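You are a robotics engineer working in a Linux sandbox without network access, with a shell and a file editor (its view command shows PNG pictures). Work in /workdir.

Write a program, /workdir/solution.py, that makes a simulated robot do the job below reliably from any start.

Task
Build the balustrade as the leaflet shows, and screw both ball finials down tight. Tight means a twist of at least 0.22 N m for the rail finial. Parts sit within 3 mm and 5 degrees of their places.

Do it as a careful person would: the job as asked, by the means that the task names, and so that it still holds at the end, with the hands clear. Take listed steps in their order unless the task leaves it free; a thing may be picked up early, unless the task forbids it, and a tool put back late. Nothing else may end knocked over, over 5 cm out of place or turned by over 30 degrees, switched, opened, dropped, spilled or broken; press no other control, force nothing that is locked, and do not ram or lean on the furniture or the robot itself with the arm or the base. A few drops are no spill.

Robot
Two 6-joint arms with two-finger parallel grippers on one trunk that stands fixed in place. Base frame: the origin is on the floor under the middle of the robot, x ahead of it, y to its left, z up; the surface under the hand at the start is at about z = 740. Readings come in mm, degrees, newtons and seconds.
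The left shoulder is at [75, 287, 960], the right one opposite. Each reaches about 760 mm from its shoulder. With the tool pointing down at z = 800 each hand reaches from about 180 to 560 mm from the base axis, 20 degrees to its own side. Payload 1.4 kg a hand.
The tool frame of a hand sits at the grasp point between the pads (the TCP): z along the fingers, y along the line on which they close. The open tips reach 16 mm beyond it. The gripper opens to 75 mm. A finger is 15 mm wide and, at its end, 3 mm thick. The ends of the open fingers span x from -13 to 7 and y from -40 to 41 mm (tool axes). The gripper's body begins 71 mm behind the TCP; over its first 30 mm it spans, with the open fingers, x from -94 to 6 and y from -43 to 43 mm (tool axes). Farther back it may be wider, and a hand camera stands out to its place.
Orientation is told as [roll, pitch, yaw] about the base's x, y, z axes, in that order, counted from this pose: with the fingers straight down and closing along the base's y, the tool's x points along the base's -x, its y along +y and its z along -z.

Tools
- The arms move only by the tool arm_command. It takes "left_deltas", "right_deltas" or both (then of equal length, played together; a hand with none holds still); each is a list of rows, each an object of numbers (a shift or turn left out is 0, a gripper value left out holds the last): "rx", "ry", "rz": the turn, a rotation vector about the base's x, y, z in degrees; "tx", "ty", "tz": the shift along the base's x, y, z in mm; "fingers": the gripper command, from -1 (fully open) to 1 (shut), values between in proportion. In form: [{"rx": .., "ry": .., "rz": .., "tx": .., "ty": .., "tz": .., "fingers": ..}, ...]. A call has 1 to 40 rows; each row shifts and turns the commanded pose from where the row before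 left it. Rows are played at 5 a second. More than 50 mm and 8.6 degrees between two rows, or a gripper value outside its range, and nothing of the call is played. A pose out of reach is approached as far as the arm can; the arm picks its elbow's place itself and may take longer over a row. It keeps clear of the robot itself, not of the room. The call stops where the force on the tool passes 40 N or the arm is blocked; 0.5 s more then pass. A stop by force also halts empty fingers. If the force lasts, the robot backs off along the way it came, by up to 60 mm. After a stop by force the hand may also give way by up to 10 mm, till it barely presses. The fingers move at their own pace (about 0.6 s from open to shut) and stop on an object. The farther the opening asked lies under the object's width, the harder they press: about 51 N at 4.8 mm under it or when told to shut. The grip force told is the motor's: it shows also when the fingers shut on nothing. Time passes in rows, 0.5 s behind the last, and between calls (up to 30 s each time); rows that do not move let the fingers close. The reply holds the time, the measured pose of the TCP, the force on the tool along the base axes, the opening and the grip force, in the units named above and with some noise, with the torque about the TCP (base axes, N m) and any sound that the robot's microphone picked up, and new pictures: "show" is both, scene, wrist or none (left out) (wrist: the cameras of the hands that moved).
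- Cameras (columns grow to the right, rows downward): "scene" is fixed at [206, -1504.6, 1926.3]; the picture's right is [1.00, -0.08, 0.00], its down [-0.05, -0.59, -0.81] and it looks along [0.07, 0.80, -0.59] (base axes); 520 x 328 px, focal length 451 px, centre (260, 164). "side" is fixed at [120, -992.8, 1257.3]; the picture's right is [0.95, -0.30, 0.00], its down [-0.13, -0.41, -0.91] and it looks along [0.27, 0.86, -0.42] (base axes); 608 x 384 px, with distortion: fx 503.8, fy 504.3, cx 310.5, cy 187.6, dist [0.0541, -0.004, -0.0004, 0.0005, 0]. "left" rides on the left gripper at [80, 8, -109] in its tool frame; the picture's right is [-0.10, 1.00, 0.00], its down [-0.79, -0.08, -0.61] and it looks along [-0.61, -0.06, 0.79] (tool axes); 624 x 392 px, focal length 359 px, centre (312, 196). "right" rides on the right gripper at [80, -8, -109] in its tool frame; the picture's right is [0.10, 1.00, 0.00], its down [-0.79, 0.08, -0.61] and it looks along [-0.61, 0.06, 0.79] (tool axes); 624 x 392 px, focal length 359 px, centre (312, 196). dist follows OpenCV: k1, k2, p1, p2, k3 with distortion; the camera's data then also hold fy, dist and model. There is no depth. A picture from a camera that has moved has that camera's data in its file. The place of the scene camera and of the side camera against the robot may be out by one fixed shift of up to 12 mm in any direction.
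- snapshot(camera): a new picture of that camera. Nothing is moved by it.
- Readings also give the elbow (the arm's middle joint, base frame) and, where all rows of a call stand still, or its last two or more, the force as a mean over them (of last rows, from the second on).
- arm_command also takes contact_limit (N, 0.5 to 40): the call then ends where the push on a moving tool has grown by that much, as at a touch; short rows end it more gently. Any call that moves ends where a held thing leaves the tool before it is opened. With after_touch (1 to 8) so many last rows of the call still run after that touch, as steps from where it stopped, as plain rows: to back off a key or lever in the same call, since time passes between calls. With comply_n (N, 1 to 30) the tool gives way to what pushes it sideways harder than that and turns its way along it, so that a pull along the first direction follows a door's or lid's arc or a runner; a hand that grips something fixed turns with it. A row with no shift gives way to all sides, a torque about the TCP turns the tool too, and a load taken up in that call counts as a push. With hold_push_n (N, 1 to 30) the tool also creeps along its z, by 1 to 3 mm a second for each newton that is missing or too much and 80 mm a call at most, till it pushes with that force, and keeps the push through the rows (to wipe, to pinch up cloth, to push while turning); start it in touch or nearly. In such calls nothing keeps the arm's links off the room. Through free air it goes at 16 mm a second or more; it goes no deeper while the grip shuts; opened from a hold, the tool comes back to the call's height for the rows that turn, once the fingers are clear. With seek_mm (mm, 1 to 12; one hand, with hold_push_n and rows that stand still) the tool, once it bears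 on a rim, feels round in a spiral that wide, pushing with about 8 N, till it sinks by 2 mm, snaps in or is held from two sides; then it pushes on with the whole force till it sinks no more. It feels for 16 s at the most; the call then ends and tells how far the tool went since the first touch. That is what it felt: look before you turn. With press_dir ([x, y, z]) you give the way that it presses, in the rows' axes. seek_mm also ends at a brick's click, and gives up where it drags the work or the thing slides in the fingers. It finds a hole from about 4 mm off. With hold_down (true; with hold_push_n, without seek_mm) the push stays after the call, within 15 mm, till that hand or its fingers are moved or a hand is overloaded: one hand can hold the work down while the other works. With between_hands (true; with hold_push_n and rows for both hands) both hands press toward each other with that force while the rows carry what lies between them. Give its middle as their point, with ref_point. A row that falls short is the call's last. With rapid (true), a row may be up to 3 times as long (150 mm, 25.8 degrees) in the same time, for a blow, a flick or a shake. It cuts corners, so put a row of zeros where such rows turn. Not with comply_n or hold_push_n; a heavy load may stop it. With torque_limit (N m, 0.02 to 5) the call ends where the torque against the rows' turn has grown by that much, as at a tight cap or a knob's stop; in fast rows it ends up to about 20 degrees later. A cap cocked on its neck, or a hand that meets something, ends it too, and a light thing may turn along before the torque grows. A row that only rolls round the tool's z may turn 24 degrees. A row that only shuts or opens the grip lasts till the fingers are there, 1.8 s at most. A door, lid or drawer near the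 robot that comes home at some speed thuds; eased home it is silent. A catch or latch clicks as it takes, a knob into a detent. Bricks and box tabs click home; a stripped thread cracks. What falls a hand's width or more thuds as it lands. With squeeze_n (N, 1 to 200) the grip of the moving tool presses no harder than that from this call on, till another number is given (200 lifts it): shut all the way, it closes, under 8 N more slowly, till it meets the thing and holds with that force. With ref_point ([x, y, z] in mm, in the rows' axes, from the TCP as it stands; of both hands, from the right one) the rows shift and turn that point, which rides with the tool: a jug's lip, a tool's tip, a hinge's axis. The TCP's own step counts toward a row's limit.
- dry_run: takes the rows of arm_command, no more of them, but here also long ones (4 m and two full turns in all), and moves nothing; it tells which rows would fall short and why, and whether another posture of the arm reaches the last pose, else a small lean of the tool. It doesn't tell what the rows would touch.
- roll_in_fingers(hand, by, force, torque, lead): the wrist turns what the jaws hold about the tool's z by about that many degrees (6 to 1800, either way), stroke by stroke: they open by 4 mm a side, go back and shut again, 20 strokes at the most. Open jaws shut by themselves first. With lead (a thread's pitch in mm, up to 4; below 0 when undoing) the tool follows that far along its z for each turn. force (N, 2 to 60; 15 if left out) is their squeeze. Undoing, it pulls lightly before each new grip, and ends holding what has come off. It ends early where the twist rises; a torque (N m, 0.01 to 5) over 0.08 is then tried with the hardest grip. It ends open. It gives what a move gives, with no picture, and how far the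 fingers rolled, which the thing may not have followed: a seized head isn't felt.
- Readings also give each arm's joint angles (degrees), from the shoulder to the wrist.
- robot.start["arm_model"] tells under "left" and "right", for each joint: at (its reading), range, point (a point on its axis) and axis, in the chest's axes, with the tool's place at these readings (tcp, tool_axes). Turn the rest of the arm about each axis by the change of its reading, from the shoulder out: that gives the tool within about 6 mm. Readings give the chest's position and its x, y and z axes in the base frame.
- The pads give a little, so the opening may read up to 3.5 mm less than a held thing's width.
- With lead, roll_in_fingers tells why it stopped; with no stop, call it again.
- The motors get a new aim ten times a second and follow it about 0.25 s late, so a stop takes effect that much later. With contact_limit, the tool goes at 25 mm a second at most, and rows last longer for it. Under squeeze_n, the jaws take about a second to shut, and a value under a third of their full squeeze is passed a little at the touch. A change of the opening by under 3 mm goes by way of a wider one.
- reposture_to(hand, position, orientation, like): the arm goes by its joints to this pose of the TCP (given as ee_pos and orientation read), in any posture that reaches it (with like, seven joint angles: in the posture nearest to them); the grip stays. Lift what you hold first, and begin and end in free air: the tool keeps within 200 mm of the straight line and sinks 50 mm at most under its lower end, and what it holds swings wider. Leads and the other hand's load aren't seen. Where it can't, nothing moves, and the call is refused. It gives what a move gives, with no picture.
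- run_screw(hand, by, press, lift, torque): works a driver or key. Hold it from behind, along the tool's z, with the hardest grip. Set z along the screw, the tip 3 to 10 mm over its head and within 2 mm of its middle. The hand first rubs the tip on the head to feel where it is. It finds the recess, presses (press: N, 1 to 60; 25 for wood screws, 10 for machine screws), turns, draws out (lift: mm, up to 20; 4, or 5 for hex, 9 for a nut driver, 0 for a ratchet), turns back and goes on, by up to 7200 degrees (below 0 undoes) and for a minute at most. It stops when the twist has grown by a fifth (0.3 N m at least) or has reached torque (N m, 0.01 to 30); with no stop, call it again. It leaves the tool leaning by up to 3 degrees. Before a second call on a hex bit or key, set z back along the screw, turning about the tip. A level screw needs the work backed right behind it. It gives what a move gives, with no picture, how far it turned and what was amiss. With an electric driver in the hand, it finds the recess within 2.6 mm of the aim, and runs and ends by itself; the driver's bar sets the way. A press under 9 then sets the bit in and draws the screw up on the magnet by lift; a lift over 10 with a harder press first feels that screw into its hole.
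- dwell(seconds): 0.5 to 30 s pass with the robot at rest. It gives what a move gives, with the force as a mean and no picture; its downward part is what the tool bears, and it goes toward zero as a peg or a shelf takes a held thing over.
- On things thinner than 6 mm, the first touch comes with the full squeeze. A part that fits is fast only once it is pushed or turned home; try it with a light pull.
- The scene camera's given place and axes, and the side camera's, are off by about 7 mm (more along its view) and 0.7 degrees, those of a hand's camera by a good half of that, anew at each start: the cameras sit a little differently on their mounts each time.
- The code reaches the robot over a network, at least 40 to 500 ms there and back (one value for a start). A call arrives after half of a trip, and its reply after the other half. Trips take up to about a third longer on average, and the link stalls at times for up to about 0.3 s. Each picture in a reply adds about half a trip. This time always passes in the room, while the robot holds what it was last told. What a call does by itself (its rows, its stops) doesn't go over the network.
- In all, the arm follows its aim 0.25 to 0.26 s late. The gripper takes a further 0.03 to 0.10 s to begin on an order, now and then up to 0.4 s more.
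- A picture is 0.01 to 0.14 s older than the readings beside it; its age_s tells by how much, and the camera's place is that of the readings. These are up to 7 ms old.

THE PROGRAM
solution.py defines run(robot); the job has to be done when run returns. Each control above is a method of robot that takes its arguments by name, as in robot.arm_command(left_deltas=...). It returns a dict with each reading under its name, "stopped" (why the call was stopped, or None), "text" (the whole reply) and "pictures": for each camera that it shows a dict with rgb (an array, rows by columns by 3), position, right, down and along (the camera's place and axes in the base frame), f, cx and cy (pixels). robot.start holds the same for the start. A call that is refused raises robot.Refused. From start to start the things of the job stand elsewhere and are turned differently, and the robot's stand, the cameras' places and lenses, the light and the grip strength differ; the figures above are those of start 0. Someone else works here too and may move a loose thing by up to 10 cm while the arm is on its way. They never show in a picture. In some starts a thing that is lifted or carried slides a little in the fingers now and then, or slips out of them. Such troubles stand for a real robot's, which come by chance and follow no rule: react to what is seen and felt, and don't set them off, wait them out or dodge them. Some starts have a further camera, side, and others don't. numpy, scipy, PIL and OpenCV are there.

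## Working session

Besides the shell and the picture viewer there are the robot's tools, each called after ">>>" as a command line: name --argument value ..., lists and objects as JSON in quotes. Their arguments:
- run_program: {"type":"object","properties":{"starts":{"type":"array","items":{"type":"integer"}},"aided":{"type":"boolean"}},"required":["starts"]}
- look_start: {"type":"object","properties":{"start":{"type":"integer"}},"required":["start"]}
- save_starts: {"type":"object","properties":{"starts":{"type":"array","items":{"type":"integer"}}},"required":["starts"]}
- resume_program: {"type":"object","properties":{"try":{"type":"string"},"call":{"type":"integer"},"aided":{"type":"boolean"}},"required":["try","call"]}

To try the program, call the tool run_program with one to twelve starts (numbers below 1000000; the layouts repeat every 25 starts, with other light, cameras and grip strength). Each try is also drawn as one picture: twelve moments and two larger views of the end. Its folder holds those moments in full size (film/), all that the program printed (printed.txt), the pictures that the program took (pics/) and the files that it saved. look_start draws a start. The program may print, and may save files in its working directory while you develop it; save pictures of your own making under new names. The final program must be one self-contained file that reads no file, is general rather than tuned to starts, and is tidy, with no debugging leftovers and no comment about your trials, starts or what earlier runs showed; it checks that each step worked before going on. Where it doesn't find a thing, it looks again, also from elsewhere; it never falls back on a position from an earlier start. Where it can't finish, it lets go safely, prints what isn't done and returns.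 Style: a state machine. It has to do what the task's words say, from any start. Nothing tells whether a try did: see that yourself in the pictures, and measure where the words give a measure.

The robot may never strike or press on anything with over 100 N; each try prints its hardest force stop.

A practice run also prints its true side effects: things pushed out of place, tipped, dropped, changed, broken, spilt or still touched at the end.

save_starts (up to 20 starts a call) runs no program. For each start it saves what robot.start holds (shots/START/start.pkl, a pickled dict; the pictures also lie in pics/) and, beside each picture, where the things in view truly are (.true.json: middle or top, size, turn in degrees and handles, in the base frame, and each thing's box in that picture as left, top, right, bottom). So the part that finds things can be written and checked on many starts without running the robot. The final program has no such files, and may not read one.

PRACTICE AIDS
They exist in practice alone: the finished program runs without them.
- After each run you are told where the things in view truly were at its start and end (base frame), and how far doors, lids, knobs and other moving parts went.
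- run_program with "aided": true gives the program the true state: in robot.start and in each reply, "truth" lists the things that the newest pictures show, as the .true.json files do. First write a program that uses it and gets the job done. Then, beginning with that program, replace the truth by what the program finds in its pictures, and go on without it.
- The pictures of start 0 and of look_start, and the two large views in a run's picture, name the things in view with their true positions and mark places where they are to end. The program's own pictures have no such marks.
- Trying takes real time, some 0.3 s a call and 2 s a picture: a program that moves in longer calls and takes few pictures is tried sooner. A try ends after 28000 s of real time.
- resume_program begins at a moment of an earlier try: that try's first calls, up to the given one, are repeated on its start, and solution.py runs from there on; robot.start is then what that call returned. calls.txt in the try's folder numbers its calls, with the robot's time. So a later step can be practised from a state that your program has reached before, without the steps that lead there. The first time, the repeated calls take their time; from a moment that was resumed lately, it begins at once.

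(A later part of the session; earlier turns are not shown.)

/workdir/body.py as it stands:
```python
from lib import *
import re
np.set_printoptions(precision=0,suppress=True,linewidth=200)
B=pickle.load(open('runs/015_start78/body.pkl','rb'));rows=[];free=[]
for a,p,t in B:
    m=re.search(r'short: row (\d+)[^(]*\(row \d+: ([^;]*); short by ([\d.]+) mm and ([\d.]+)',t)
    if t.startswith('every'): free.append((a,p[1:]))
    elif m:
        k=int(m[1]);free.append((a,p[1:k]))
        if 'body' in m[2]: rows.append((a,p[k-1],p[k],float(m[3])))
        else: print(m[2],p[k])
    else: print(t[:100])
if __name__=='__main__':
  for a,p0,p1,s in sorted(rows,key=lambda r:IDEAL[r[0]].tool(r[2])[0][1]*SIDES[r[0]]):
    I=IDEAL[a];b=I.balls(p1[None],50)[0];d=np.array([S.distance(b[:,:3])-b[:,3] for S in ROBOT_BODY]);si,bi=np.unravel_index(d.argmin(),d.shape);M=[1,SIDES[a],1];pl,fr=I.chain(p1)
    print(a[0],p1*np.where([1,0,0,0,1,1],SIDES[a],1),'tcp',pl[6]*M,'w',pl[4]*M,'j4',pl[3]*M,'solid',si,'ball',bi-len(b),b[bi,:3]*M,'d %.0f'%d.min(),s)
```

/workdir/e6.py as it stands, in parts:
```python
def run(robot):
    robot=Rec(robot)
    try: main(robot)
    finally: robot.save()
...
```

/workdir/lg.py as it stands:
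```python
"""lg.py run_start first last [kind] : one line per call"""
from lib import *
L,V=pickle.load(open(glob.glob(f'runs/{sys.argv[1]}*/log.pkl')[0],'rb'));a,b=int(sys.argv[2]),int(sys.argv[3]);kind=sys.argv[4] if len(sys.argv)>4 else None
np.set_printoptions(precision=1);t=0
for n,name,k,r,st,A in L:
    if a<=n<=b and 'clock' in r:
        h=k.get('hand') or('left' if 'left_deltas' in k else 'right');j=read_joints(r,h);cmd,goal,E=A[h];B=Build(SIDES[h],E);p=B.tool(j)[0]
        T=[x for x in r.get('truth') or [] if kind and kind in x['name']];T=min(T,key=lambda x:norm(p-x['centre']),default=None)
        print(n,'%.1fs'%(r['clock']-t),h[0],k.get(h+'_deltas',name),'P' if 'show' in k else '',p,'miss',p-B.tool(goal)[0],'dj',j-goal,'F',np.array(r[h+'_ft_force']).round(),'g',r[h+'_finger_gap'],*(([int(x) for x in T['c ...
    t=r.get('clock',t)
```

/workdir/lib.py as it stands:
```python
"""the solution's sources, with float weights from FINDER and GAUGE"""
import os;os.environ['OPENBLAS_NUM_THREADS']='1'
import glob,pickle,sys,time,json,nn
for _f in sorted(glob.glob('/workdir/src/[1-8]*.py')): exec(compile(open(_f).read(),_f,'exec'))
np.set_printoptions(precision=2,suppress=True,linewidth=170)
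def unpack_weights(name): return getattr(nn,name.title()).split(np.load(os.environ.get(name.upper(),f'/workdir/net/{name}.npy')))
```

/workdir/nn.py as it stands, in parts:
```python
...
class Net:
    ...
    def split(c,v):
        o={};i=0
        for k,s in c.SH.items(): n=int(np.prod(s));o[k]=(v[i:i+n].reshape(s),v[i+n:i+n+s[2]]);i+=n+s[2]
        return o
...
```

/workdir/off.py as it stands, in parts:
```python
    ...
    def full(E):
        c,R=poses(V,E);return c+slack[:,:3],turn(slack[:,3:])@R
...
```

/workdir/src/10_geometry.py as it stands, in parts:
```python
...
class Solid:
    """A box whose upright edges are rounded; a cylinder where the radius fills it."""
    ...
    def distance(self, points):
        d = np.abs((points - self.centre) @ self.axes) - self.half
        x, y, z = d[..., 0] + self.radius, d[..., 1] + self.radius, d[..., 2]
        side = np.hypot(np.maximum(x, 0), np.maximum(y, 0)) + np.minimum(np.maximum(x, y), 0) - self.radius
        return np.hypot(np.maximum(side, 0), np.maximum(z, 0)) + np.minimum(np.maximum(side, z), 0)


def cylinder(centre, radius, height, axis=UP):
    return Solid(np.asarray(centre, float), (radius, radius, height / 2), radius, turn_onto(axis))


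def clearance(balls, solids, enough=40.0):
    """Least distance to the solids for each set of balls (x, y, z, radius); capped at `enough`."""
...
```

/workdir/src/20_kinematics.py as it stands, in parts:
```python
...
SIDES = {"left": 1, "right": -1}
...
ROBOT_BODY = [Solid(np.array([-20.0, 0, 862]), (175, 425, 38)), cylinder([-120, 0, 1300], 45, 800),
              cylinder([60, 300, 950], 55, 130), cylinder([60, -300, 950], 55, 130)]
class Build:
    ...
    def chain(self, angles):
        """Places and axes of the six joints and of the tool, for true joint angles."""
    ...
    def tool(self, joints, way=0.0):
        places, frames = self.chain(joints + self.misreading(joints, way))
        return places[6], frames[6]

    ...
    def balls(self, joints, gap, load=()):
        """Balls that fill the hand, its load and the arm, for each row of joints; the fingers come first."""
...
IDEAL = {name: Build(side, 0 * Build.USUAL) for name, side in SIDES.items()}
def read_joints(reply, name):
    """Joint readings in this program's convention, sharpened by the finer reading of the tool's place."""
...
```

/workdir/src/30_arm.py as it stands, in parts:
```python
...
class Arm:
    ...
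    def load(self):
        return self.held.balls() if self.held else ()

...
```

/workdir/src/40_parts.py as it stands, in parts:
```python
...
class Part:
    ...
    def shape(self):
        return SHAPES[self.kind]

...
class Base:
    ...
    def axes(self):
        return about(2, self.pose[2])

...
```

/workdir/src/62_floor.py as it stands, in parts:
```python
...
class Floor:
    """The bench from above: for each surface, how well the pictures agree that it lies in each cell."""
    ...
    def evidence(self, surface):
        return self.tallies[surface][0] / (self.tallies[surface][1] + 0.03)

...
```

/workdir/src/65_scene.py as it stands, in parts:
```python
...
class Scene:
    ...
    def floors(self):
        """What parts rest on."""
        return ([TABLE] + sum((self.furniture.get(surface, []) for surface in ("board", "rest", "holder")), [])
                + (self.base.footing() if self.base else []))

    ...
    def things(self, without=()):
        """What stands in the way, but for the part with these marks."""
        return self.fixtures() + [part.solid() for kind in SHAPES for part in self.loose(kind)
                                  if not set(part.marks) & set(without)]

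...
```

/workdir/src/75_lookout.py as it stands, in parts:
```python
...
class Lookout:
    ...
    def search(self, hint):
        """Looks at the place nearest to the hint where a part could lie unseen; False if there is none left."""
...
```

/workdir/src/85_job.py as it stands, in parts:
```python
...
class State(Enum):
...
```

View /workdir/v/t.png

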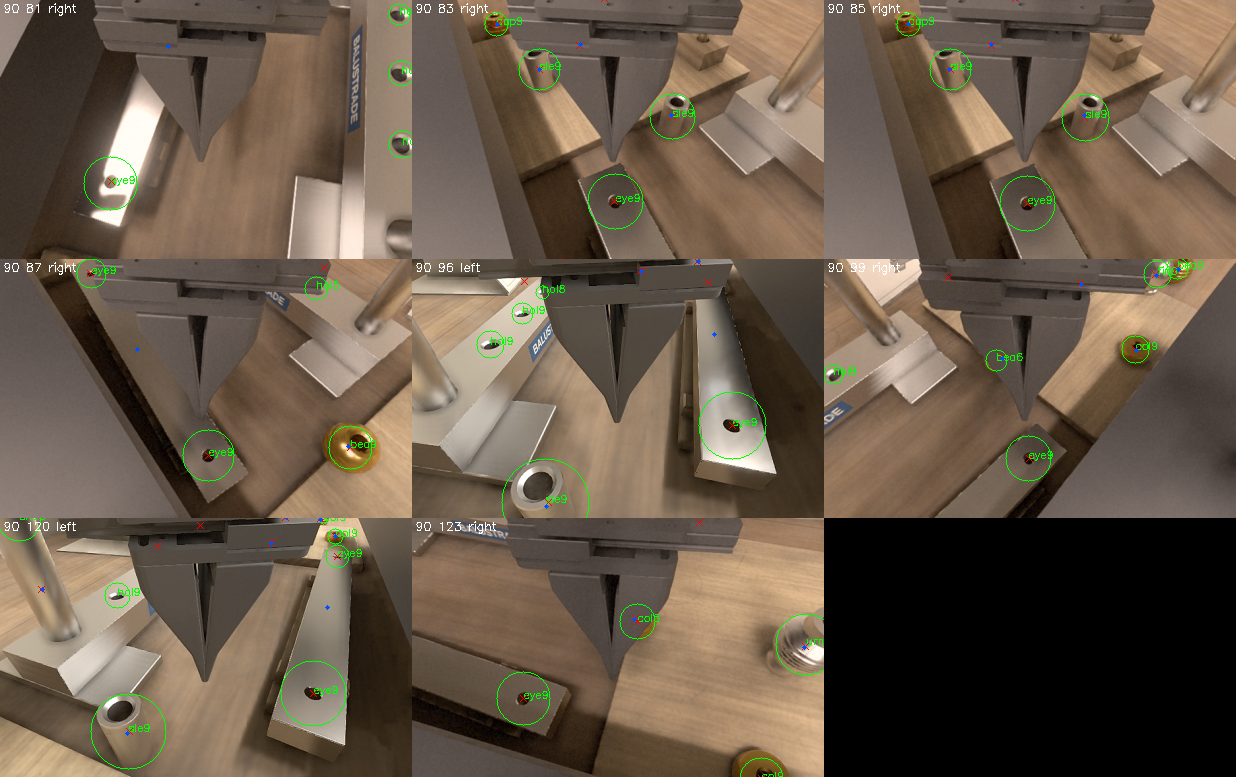

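```bash
cd /workdir; cat > body5.py <<'E'
from body import *
S=Solid(np.array([-20.,0,830]),(160,420,30));C=[cylinder([60,300*s,930],50,180) for s in(1,-1)]
for a,p0,p1,s in rows:
    I=IDEAL[a];b=I.balls(p1[None],50)[0];d=np.array([x.distance(b[:,:3])-b[:,3] for x in [S]+C]);si,bi=np.unravel_index(d.argmin(),d.shape);M=[1,SIDES[a],1];pl,fr=I.chain(p1)
    if d.min()>17: print(a[0],p1*np.where([1,0,0,0,1,1],SIDES[a],1),'tcp',pl[6]*M,'w',pl[4]*M,'j4',pl[3]*M,'solid',si,'ball',bi-len(b),b[bi,:3]*M,'d %.0f'%d.min(),s)
# other arm
L,V=pickle.load(open('runs/015_start78/log.pkl','rb'))
from scipy.spatial.distance import cdist
def apart(a,ja,jb,ga=50,gb=0):
    o='left' if a=='right' else 'right';A=IDEAL[a].balls(ja[None],ga)[0];Bb=IDEAL[o].balls(jb[None],gb)[0];D=cdist(A[:,:3],Bb[:,:3])-A[:,3,None]-Bb[:,3];i,j=np.unravel_index(D.argmin(),D.shape);return round(D.min()),i-len(A),j-len(A),A[i],Bb[j]
for a,p,t in B:
    m=re.search(r'short: row (\d+)[^(]*\(row \d+: ([^;]*); short by ([\d.]+) mm and ([\d.]+)',t)
    if m and 'other' in m[2]: print(a,apart(a,p[int(m[1])],PARKED*np.where([1,0,0,0,1,1],-SIDES[a],1)),IDEAL[a].tool(p[int(m[1])])[0])
for d in sorted(glob.glob(f'runs/01[45]_*')):
    L,V=pickle.load(open(d+'/log.pkl','rb'));m=[]
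    for n,name,k,r,st,A in L:
        if name=='arm_command':
            h='left' if 'left_deltas' in k else 'right';o='left' if h=='right' else 'right';x=apart(h,read_joints(r,h),read_joints(r,o),r[h+'_finger_gap'],r[o+'_finger_gap'])
            if 'other arm' in r['text']: print(d,n,x,read_joints(r,h),read_joints(r,o))
            else: m.append(x[:3])
    print(sorted(set(m))[:3],end=' ')
E
python3 body5.py | tail -n +9 | sed 's/np.int64//g'
```

```text
l [-98.  22.  13. -89.  32. -70.] tcp [ 111. -214.  990.] w [   2. -109. 1072.] j4 [  11.  -50. 1115.] solid 2 ball -77 [  95. -223. 1023.] d 31 7.0
l [-57.  36.  34. -30.  31. -53.] tcp [249. 220. 827.] w [206.  74. 907.] j4 [232.  35. 965.] solid 0 ball -38 [171. 130. 830.] d 19 3.0
l [-55.  25.  41. -92. -29.  60.] tcp [169. -59. 812.] w [242.  37. 934.] j4 [ 224.   64. 1001.] solid 0 ball -62 [162. -87. 818.] d 20 6.0
l [ -77.   52.   -8. -114.   21.   10.] tcp [ 258. -318.  868.] w [ 177. -201.  965.] j4 [ 162. -134.  991.] solid 0 ball -9 [ 179. -198.  826.] d 18 3.0
r [-50.  46.  15. -42. -31.  53.] tcp [162.  -1. 781.] w [291.  24. 891.] j4 [306.   6. 961.] solid 0 ball -53 [157.  27. 788.] d 18 4.0
r [-32.  50.  15. -11. -14.  37.] tcp [174. 150. 826.] w [332. 129. 890.] j4 [383.  97. 934.] solid 0 ball -62 [160. 176. 831.] d 17 4.0
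r [-54.  60.  38. -56.  64. -22.] tcp [277. 269. 769.] w [192. 121. 785.] j4 [222.  80. 839.] solid 0 ball -16 [193. 122. 784.] d 24 3.0
left (30, (-8), (-1), array([ 116., -227., 1151.,   38.]), array([  51., -276., 1220.,   38.])) [ 211. -301. 1000.]
left (53, (-6), (-1), array([  96., -169., 1157.,   40.]), array([  51., -276., 1220.,   38.])) [ 181. -178.  934.]
left (195, (-8), (-1), array([ 223., -225., 1016.,   38.]), array([  51., -276., 1220.,   38.])) [ 112. -328.  906.]
left (162, (-6), (-1), array([ 104., -161., 1015.,   40.]), array([  51., -276., 1220.,   38.])) [ 251. -196.  857.]
left (28, (-8), (-1), array([ 111., -208., 1169.,   38.]), array([  51., -276., 1220.,   38.])) [ 238. -194. 1034.]
right (18, (-8), (-1), array([ 122.,  228., 1180.,   38.]), array([  51.,  276., 1220.,   38.])) [105. 292. 999.]
right (182, (-6), (-1), array([ 221.,  167., 1056.,   40.]), array([  51.,  276., 1220.,   38.])) [251. 324. 870.]
right (56, (-8), (-1), array([ 102.,  177., 1149.,   38.]), array([  51.,  276., 1220.,   38.])) [ 180.  300. 1040.]
[(44, (-8), (-3)), (44, (-3), (-8)), (45, (-3), (-8))] [(34, (-68), (-68)), (35, (-68), (-68)), (40, (-43), (-22))] [(25, (-43), (-30)), (25, (-30), (-43)), (26, (-43), (-30))] [(30, (-71), (-43)), (200, (-8), (-1)), (201, (-8), (-1))] [(25, (-86), (-39)), (25, (-39), (-86)), (27, (-43), (-26))] [(21, (-43), (-44)), (22, (-43), (-44)), (25, (-43), (-44))] [(32, (-22), (-63)), (32, (-8), (-2)), (32, (-2), (-8))] [(33, (-34), (-68)), (34, (-68), (-34)), (34, (-34), (-68))] [(28, (-31), (-22)), (29, (-31), (-22)), (31, (-27), (-26))] [(20, (-68), (-34)), (23, (-35), (-26)), (24, (-31), (-22))] [(17, (-38), (-3)), (17, (-3), (-38)), (24, (-38), (-3))] [(35, (-30), (-38)), (36, (-30), (-38)), (38, (-43), (-30))] runs/015_start88 151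 (21, (-38), (-8), array([ 434., -129., 1116.,   12.]), array([ 410.,  -63., 1125.,   38.])) [ 11.  33. -29. -13.  46.  83.] [-46.  34. -16. -48.  26.  30.]
[(2, (-71), (-9)), (2, (-9), (-71)), (16, (-43), (-22))] [(46, (-38), (-8)), (46, (-8), (-38)), (50, (-30), (-8))] [(24, (-68), (-42)), (24, (-42), (-68)), (29, (-38), (-4))] [(23, (-38), (-9)), (23, (-9), (-38)), (30, (-43), (-30))] runs/015_start96 53 (9, (-8), (-8), array([292., -58., 995.,  38.]), array([345.,   7., 979.,  38.])) [ 46.  13.  47. -88.  45.  55.] [-46.  28.  21. -53.   2.  19.]
[(8, (-8), (-8)), (9, (-8), (-8)), (18, (-68), (-34))] runs/015_start97 258 (66, (-62), (-2), array([ 224., -100., 1192.,    2.]), array([ 225., -197., 1147.,   38.])) [-57. -14.  15. -82. -26.  -2.] [ 32.  32.  29. -48. -42.  69.]
[(33, (-43), (-22)), (36, (-38), (-30)), (36, (-30), (-38))] 
```

```bash
cd /workdir; cat > body6.py <<'E'
from body import *
from scipy.optimize import minimize
M=lambda a:np.array([1,SIDES[a],1,1])
def bl(a,p,g=0): return IDEAL[a].balls(p,g)*M(a)
F=np.concatenate([bl(a,p[-3:]) for a,p in free if len(p)]);H=np.concatenate([bl(a,p1[None]) for a,p0,p1,s in rows]);H0=np.concatenate([bl(a,p0[None]) for a,p0,p1,s in rows])
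def model(x): return [Solid(np.array([x[0]-200,0,(x[1]+x[2])/2]),(200,x[3],(x[2]-x[1])/2)),*[cylinder([60,300*s,x[5]-80],x[4],160) for s in(1,-1)]]
def f(x):
    m=model(x);return np.sum(np.maximum(clearance(H,m,100)-x[6],0)**1.5)+np.sum(np.maximum(x[6]-clearance(F,m,100),0)**1.5)
for x0 in([140,800,860,420,50,1020,20],[130,800,850,400,45,1000,30]):
    r=minimize(f,x0,method='Powell');print(r.x,r.fun);m=model(r.x)
    for nm,X in(('H',H),('H0',H0),('F',F)): print(nm,np.percentile(clearance(X,m,100),[0,5,25,50,75,95,100]))
for nm,X in(('H',H),('F',F)):
  for b in X:
    d=np.array([x.distance(b[:,:3])-b[:,3] for x in m]);si,bi=np.unravel_index(d.argmin(),d.shape)
    if (d.min()-r.x[6])*(1 if nm=='H' else -1)>6: print(nm,si,bi-len(b),b[bi],round(d.min()))
E
python3 body6.py | tail -n +9
```

```text
[ 161.  785.  854.  432.   54. 1043.   -2.] 498.6121284115976
H [-20. -10.  -6.  -3.  -2.   5.  30.]
H0 [-13.  -4.  -1.   3.   5.   9.  26.]
F [-13.  -1.   9.  24.  48.  74. 100.]
[ 161.  785.  854.  432.   54. 1043.   -2.] 498.6145640661687
H [-20. -10.  -6.  -3.  -2.   5.  30.]
H0 [-13.  -4.  -1.   2.   5.   9.  26.]
F [-13.  -1.   9.  24.  48.  74. 100.]
H 2 -68 [  18. -214. 1028.   12.] 30
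H 0 -46 [167. -20. 870.  10.] 8
H 1 -19 [116. 258. 963.  12.] 4
H 1 -9 [138. 322. 992.  21.] 6
H 1 -9 [ 135.  269. 1010.   21.] 6
F 2 -35 [  87. -255.  957.   12.] -13
F 1 -9 [123. 314. 904.  21.] -10
F 0 -9 [152. 112. 864.  21.] -11
F 0 -9 [141. 104. 866.  21.] -9
F 1 -9 [ 125.  313. 1032.   21.] -8
```

```bash
cd /workdir; cat lib.py; cat dbg.py | head -40; cat src/62_floor.py; ls runs/015_start83 runs/015_start83/film; python3 lg.py 015_start83 57 98 base | cut -c1-170
```

```text
"""the solution's sources, with float weights from FINDER and GAUGE"""
import os;os.environ['OPENBLAS_NUM_THREADS']='1'
import glob,pickle,sys,time,json,nn
for _f in sorted(glob.glob('/workdir/src/[1-8]*.py')): exec(compile(open(_f).read(),_f,'exec'))
np.set_printoptions(precision=2,suppress=True,linewidth=170)
def unpack_weights(name): return getattr(nn,name.title()).split(np.load(os.environ.get(name.upper(),f'/workdir/net/{name}.npy')))
from fake import *
import fake
for n in map(int,sys.argv[1:]):
    fn=f'/tmp/sv{n}.pkl'
    if os.path.exists(fn): F,job=pickle.load(open(fn,'rb'));fake.F=F
    else: fake.F=F=Fake(n);F.render=0;job=F.job=Job(F);job.advance();F.shots=[];pickle.dump((F,job),open(fn,'wb'))
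    T=job.towing;sc=job.scene
    print(n,sc.base.pose,T.awkwardness(sc.base.pose[None]))
    for i in range(10):
        if T.awkwardness(sc.base.pose[None])[0]==0: break
        t0=time.time();r=T.next_pull()
        if not r: print('   stay');break
        (a,ax,end,pull),bl=r;a=a.name,round(angle_between(ax[:,2],-UP)),round(time.time()-t0,1)
        sc.move_base(towed(sc.base.pose,end,pull)+np.random.default_rng(i).normal(0,[4,4,2]));print('  ',end,pull.round(),[b.kind for b in bl],a,sc.base.pose.round(),T.awkwardness(sc.base.pose[None]).round(),T.awkwardness(sc.base.pose[None],15).round())
# ---------------------------------------------------------------- the furniture

@dataclass(frozen=True)
class Piece:
    """A surface as seen from above: its level, and what each of SURFACES, seen through that level, says of it."""
    level: float
    votes: tuple
    half: tuple = ()
    count: int = 0


PIECES = {"table": Piece(TABLE_Z, (-0.1, 1, -1, -1, -1, -1, -1)),
          "board": Piece(BOARD_Z, (-0.02, -2, 1, -0.5, 0, -0.2, 0), (148.5, 114), 2),
          "rest": Piece(BOARD_Z, (-0.02, -2, -1, 1, 0, -0.2, 0), (25, 120), 1),
          "holder": Piece(779.0, (-0.02, -2, -2, -1, 1, -0.2, 0), (18, 85), 1),
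          "leaflet": Piece(760.0, (-0.02, -2, -2, -1, 0, 1, 0), (20, 210), 1)}     # the strip behind its lower edge


class Floor:
    """The bench from above: for each surface, how well the pictures agree that it lies in each cell."""

    CELL, SHEET = 4.0, 540
    GRID = np.dstack(np.meshgrid(np.arange(-160, 1000, CELL), np.arange(-900, 900, CELL))).astype(np.float32)

    def __init__(self):
        self.tallies = {surface: np.zeros((2,) + self.GRID.shape[:2], np.float32) for surface in PIECES}
        self.searched = np.zeros(self.GRID.shape[:2], bool)     # seen to be bare since a part went missing

    def absorb(self, view):
        place, axes = view.camera()
        x, y = np.moveaxis(self.GRID - place[:2].astype(np.float32), -1, 0)
        nearness = 200 ** 2 / (x * x + y * y + float(place[2] - BOARD_Z) ** 2 + 150 ** 2)
        nearness *= x * float(axes[0, 2]) + y * float(axes[1, 2]) + float((BOARD_Z - place[2]) * axes[2, 2]) > 40

        def from_above(picture, level):
            warp = view.lens(4) @ axes.T @ np.c_[self.CELL * EX, self.CELL * EY, np.r_[self.GRID[0, 0], level] - place]
            return cv2.warpPerspective(picture, warp, x.shape[::-1], flags=cv2.WARP_INVERSE_MAP | cv2.INTER_LINEAR)

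        for surface, piece in PIECES.items():
            votes = nearness * from_above(view.surfaces @ np.float32(piece.votes), piece.level)
            self.tallies[surface] = self.tallies[surface] / (1 + 0.4 * np.abs(votes)) + [votes, np.abs(votes)]
        self.searched |= (from_above(view.bareness(), BOARD_Z - 5) > 0.7) & (nearness > 0.12)

    def evidence(self, surface):
        return self.tallies[surface][0] / (self.tallies[surface][1] + 0.03)

    def fit(self, surface):
        """The poses (x, y, yaw) at which such pieces best fill their places, with bare bench before and beside them."""
        piece, evidence, poses = PIECES[surface], self.evidence(surface), []
        size = np.round(2 * np.array(piece.half) / self.CELL).astype(int)
        middle = np.array(evidence.shape[::-1]) / 2

        def best_at(yaw):
            axes = about(2, yaw)[:2, :2]
            warp = np.c_[axes, middle - axes @ np.full(2, self.SHEET / 2)]
            sheet = cv2.warpAffine(evidence, warp, (self.SHEET,) * 2, flags=cv2.WARP_INVERSE_MAP | cv2.INTER_LINEAR)
            inner = cv2.boxFilter(sheet, -1, size, anchor=(0, 0), normalize=False)
            outer = cv2.boxFilter(sheet, -1, size + [4, 8], anchor=(4, 4), normalize=False)
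            shown = cv2.boxFilter(np.maximum(sheet, 0), -1, size, anchor=(0, 0)) > 0.04
            _, score, _, corner = cv2.minMaxLoc(np.where(shown, 2 * inner - outer, -np.inf))
            return score, *(self.GRID[0, 0] + self.CELL * (warp @ np.r_[corner + (size - 1) / 2, 1])), yaw

        for _ in range(piece.count):
            best = max(map(best_at, np.arange(-60, 120, 4.0)))
            for step in (2, 1, 0.5):
                best = max(best, best_at(best[3] - step), best_at(best[3] + step))
            if best[0] > -size.prod():
                poses.append(np.array(best[1:]))
                evidence[(np.abs((self.GRID - best[1:3]) @ about(2, best[3])[:2, :2]) < piece.half).all(-1)] = -1
        return poses

    def bare_spots(self):
        """Points of the table and the boards with bare surface all around."""
        spots = []
        for surface in ("table", "board"):
            bare = cv2.erode((self.evidence(surface) > 0.5).astype(np.uint8), np.ones((15, 15)))[::5, ::5] > 0
            spots.append(np.c_[self.GRID[::5, ::5][bare], np.full(bare.sum(), PIECES[surface].level)])
        return np.vstack(spots)

    def hiding_places(self):
        """Points on or beside the known bench where a part could still lie unseen."""
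        bench = np.maximum(self.evidence("table"), self.evidence("board")) > 0.5
        near = cv2.blur(bench.astype(np.float32), (61, 61)) > 0.2
        unseen = cv2.erode((near & ~self.searched).astype(np.uint8), np.ones((3, 3)))[::2, ::2] > 0
        return np.c_[self.GRID[::2, ::2][unseen], np.full(unseen.sum(), BOARD_Z + 10)]

    def give_up_around(self, point):
        self.searched |= norm(self.GRID - point[:2]) < 90


def furniture(surface, pose):
    """The solids of a piece at a pose, with some allowance for the pose's error."""
    axes, foot = about(2, pose[2]), np.r_[pose[:2], TABLE_Z]
    boxes = {"board": [([0, 0, 7.5], (151, 116.5, 7.5), 0)],
             "rest": [([0, 0, 6], (28, 135, 6.5), 0)] + [([0, y, 11], (28, 28, 11), 0) for y in (-90, 90)],
             "holder": [([0, 0, 27], (20, 88, 12), 0)],
             "leaflet": [([42, 0, 132], (156, 218, 8), 61.5), ([130, 0, 65], (85, 218, 65), 0)]}[surface]
    return [Solid(foot + axes @ centre, half, 0, axes @ about(1, -slope)) for centre, half, slope in boxes]


runs/015_start83:
calls.txt
ck_113_276.7.gz
ck_127_305.8.gz
ck_142_339.0.gz
ck_156_369.2.gz
ck_172_418.8.gz
ck_186_450.0.gz
ck_202_498.5.gz
ck_217_530.3.gz
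ck_232_570.1.gz
ck_247_609.5.gz
ck_42_93.5.gz
ck_56_132.0.gz
ck_70_170.8.gz
ck_84_206.4.gz
ck_98_237.5.gz
dev.txt
film
film.png
log.pkl
pics
printed.txt
solution.py

runs/015_start83/film:
00_0s.png
01_32s.png
02_74s.png
03_103s.png
04_131s.png
05_191s.png
06_240s.png
07_333s.png
08_418s.png
09_522s.png
10_720s.png
11_787s.png
57 1.9s l 5  [524.8  35.4 922.8] miss [-0.5 -0.9 -0.8] dj [-0.1  0.5 -0.8  0.7  0.  -0.1] F [-6.  3. -3.] g 0.0 [641, 66, 844] 0
58 0.7s l 1 P [524.6  35.6 922.7] miss [-0.7 -0.6 -0.9] dj [-0.2  0.5 -0.8  0.8  0.2  0. ] F [-6.  5. -2.] g 0.0 [641, 66, 844] 0
59 7.6s l 27  [ 154.7  594.7 1149.2] miss [-0.3  1.4 -1.8] dj [ 0.   0.4 -0.   0.   0.2 -0.2] F [2. 0. 2.] g 0.0 [641, 66, 844] 0
60 7.5s r 34  [530.4 129.8 954.9] miss [-3.8 -0.4 -7.1] dj [0.2 0.1 0.5 0.6 0.1 0.1] F [1. 1. 1.] g 50.2 [641, 66, 844] 0
61 2.1s r 8  [532.3 130.2 868.3] miss [-1.9 -0.1 -3.6] dj [ 0.2  0.2 -0.3  0.9 -0.3  0.3] F [1. 1. 1.] g 50.2 [641, 66, 844] 0
62 2.4s r 9  [533.9 131.1 851.9] miss [-0.3  0.8 -0.1] dj [-0.   0.1  0.  -0.2  0.4 -0.2] F [1. 0. 2.] g 50.2 [641, 66, 844] 0
63 2.6s r 1  [532.6 131.6 850.8] miss [-1.6  1.4 -1.2] dj [ 0.2  0.1  0.1 -0.2 -0.  -0.4] F [ 0. -1.  1.] g 24.3 [641, 66, 844] 0
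64 3.3s r 11  [517.6 131.8 854. ] miss [ 31.  -25.9   2.1] dj [-2.8  0.5 -0.  -2.  -3.3  0.3] F [12.  2. -4.] g 25.1 [631, 67, 844] 0
65 2.1s r 8  [506.4 138.4 852.2] miss [ 49.8 -46.8   0.2] dj [-4.8  0.3 -0.1 -0.3 -5.7 -0.6] F [  5. -11.   0.] g 25.1 [620, 70, 844] 0
66 1.2s r 3  [510.5 134.1 852.8] miss [ 4.1 -4.3  0.6] dj [-0.4 -0.  -0.1  0.1 -0.4  0. ] F [ 0. -1. -3.] g 25.1 [620, 70, 844] 0
67 1.0s r 1  [510.6 134.1 852.8] miss [ 4.2 -4.3  0.6] dj [-0.4 -0.  -0.1  0.1 -0.4  0. ] F [ 0. -1.  0.] g 50.2 [620, 70, 844] 0
68 2.5s r 10  [509.8 133.8 963.6] miss [ 3.5 -4.6  1.4] dj [-0.4 -0.3  0.3 -0.2 -0.4 -0.1] F [ 0. -1. -3.] g 50.2 [620, 70, 844] 0
69 3.2s r 11  [568.7 -25.5 947. ] miss [ 1.  -2.3 -1.4] dj [-0.2  0.1  0.1  0.   0.1  0.4] F [-7. -3. -2.] g 1.1 [620, 70, 844] 0
70 0.7s r 1 P [568.6 -25.7 946.9] miss [ 0.9 -2.5 -1.5] dj [-0.2  0.1  0.   0.1  0.1  0.5] F [-8. -3. -2.] g 0.0 [620, 70, 844] 0
71 2.1s r 6  [492.3   4.3 943.1] miss [-0.5  0.8 -2.7] dj [ 0.1  0.3  0.  -0.   0.2  0.4] F [7. 4. 1.] g 0.0 [620, 70, 844] 0
72 0.7s r 1 P [492.    4.1 943. ] miss [-0.7  0.6 -2.8] dj [0.1 0.3 0.1 0.1 0.1 0.6] F [8. 4. 2.] g 0.0 [620, 70, 844] 0
73 7.7s r 27  [ 160.8 -586.7 1148.5] miss [0.4 0.9 1.8] dj [ 0.2  0.2 -0.7  0.6 -0.1 -0.2] F [ 1. -2.  3.] g 0.0 [620, 70, 844] 0
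74 5.5s l 24  [512.2 131.  960. ] miss [-0.2 -1.5 -2. ] dj [-0.   0.2  0.  -0.  -0.5  0. ] F [ 1. -1.  2.] g 50.2 [620, 70, 844] 0
75 2.2s l 8  [512.2 129.9 869.6] miss [-0.1 -2.6 -2.4] dj [-0.1  0.4 -0.4  0.4 -0.5 -0.2] F [1. 0. 2.] g 50.2 [620, 70, 844] 0
76 2.4s l 9  [513.2 132.1 851.5] miss [ 0.8 -0.5 -0.5] dj [-0.1  0.3 -0.3 -0.   0.3  0.2] F [ 2. -0.  2.] g 50.2 [620, 70, 844] 0
77 2.6s l 1  [512.7 133.6 850.9] miss [ 0.4  1.  -1.1] dj [-0.1  0.3 -0.2 -0.   0.7  0.3] F [1. 0. 2.] g 24.7 [620, 70, 844] 0
78 1.9s l 7  [519.8 138.5 847.9] miss [ -7.5 -20.   -4.1] dj [-2.   0.1  0.2  0.2 -1.4  0.3] F [-7. -4.  6.] g 24.3 [621, 70, 844] 0
79 1.6s l 5  [524.2 139.4 847.5] miss [-11.  -41.   -4.5] dj [-3.4 -0.1  0.2  0.3 -4.9 -0.4] F [ -3. -10.   0.] g 23.9 [621, 70, 844] 0
80 1.2s l 3  [523.3 136.5 847.3] miss [-0.9 -2.9 -0.2] dj [-0.2 -0.  -0.   0.1 -0.4  0. ] F [-3.  0.  1.] g 23.9 [621, 70, 844] 0
81 0.9s l 1  [523.3 136.6 847.4] miss [-0.9 -2.8 -0.2] dj [-0.2 -0.  -0.   0.1 -0.4 -0.1] F [-0. -1. -0.] g 49.8 [621, 70, 844] 0
82 2.6s l 10  [524.7 136.3 958.5] miss [ 0.5 -3.1  1. ] dj [-0.2  0.1 -0.1 -0.3 -0.4 -0.1] F [-1.  0. -3.] g 49.8 [621, 70, 844] 0
83 3.4s l 14  [568.  110.3 944. ] miss [-0.5 -0.7 -1.9] dj [-0.1  0.   0.4 -0.2 -0.   0.1] F [-8.  2. -2.] g 0.4 [621, 70, 844] 0
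84 0.8s l 1 P [568.  110.3 944.4] miss [-0.5 -0.7 -1.5] dj [-0.1  0.2 -0.1  0.2 -0.1 -0. ] F [-8.  4. -3.] g 0.4 [621, 70, 844] 0
85 3.1s l 12  [503.1  -9.4 937.2] miss [ 0.1  1.  -2. ] dj [ 0.1  0.7 -0.9  0.8 -0.  -0.3] F [-4.  4. -0.] g 0.4 [621, 70, 844] 0
86 0.8s l 1 P [503.4  -9.  937.4] miss [ 0.4  1.3 -1.8] dj [ 0.1  0.6 -0.9  0.7  0.2 -0. ] F [-2.  3. -2.] g 0.4 [621, 70, 844] 0
87 5.6s l 16  [510.2 130.9 957.8] miss [-2.9 -2.1 -4.2] dj [-0.3  0.2  0.   0.9 -0.3  0.4] F [-0. -1.  2.] g 50.5 [621, 70, 844] 0
88 2.2s l 8  [510.6 133.2 866.1] miss [-2.6  0.3 -5.9] dj [-0.   0.4  0.4  0.  -0.3  0.5] F [ 1. -2.  1.] g 50.5 [621, 70, 844] 0
89 2.4s l 9  [513.6 133.9 850.8] miss [ 0.4  0.9 -1.2] dj [ 0.2  0.2  0.  -0.1 -0.1  0.4] F [0. 0. 2.] g 50.5 [621, 70, 844] 0
90 2.5s l 10  [513.1 131.6 853.2] miss [-0.1 -1.4  1.1] dj [-0.2 -0.1 -0.2  0.3  0.3  0.1] F [ 1. -0.  3.] g 50.5 [621, 70, 844] 0
91 2.6s l 1  [513.1 133.3 852.7] miss [-0.1  0.3  0.7] dj [-0.2  0.1  0.1 -0.3  0.8  0.3] F [ 2. -0.  2.] g 24.7 [621, 70, 844] 0
92 2.0s l 7  [526.  138.4 848.9] miss [ -8.4 -15.8  -3.2] dj [-1.7 -0.3  0.5  0.7 -1.3 -0.1] F [-10.  -1.   4.] g 23.9 [622, 70, 844] 0
93 1.5s l 5  [532.6 139.5 846.8] miss [-10.9 -32.3  -5.2] dj [-2.9 -0.1  0.2  1.  -3.3  0.2] F [-10.  -4.   4.] g 22.8 [622, 70, 844] 0
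94 1.0s l 2  [531.3 136.8 847. ] miss [-1.2 -2.7  0.1] dj [-0.2 -0.1  0.1  0.  -0.3  0.1] F [-4.  0.  1.] g 22.8 [622, 70, 844] 0
95 1.0s l 1  [531.5 137.3 847. ] miss [-1.  -2.2  0.2] dj [-0.2 -0.1  0.1  0.  -0.3 -0. ] F [-2.  2.  1.] g 49.8 [622, 70, 844] 0
96 2.5s l 10  [534.2 136.  957.6] miss [ 1.6 -3.5  0.7] dj [-0.2  0.4 -0.7  0.2 -0.3  0. ] F [-0.  1. -2.] g 49.8 [622, 70, 844] 0
97 3.2s l 12  [536.6  40.5 936.5] miss [-0.2 -0.1 -2.6] dj [-0.   0.6 -0.7  0.7  0.1  0.3] F [-5.  5. -2.] g 0.0 [622, 70, 844] 0
98 0.7s l 1 P [536.5  40.5 936.6] miss [-0.3 -0.1 -2.5] dj [-0.   0.7 -0.8  0.8  0.1  0.3] F [-7.  5. -2.] g 0.0 [622, 70, 844] 0
```

```bash
cd /workdir; cat > ck.py <<'E'
from lib import *
import gzip
class Dummy:
    class Refused(Exception): pass
class Loader(pickle.Unpickler):
    def persistent_load(s,p): return globals()[p[1]] if p[0]=='c' else State[p[1]] if p[0]=='s' else Dummy() if p[0]=='r' else None if p[0]=='e' else np.frombuffer(p[2],'f2').reshape(p[1]).astype('f')
def ck(run,call):
    return Loader(gzip.open(glob.glob('/workdir/runs/%s/ck_%s_*.gz'%(run.replace('_','_start'),call))[0])).load()
def plan(job,extra=(),sc=.8):
    S=job.scene;ev={k:S.floor.evidence(k) for k in PIECES};im=np.full(ev['table'].shape+(3,),60.)
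    for k,c in(('table',(120,150,180)),('board',(150,220,240)),('rest',(90,90,200)),('holder',(200,120,60)),('leaflet',(255,255,255))): im[ev[k]>.3]=c
    im=cv2.resize(im.astype('B'),None,fx=4*sc,fy=4*sc,interpolation=0);P=lambda p:np.int32((np.asarray(p)[...,:2]-Floor.GRID[0,0]+2)*sc)
    def box(s,c):
        if s.radius and s.radius==s.half[0] and abs(s.axes[2,2])>.9: cv2.circle(im,tuple(P(s.centre)),int(s.radius*sc),c)
        else: cv2.polylines(im,[cv2.convexHull(P(s.centre+(np.array(np.meshgrid([-1,1],[-1,1],[-1,1])).reshape(3,-1).T*s.half)@s.axes.T))],1,c)
    for s in S.floors()[1:]+ROBOT_BODY: box(s,(0,0,0))
    for s in S.things(): box(s,(0,0,255))
    for s in extra: box(s,(0,160,0))
    return np.rot90(im[:,::-1][::-1],-1)[:,::-1][int(150*sc):int(1060*sc),int(200*sc):int(1600*sc)].copy()
if __name__=='__main__':
    cv2.imwrite('v/t.png',np.vstack([plan(ck(*a.split(':')),sc=.6) for a in sys.argv[1:]]))
E
python3 ck.py 015_83:42 015_83:98; python3 - <<'E'
import cv2,numpy as np
a=cv2.imread('/workdir/v/t.png');b=cv2.imread('/workdir/runs/015_start83/film/06_240s.png');print(a.shape,b.shape)
b=cv2.resize(b,(840,int(840*b.shape[0]/b.shape[1])));c=np.zeros((a.shape[0],840,3),'B');c[:len(b)]=b[:len(c)];cv2.imwrite('/workdir/v/t.png',np.hstack([a,c]))
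E
```

```text
(1092, 840, 3) (400, 640, 3)
```

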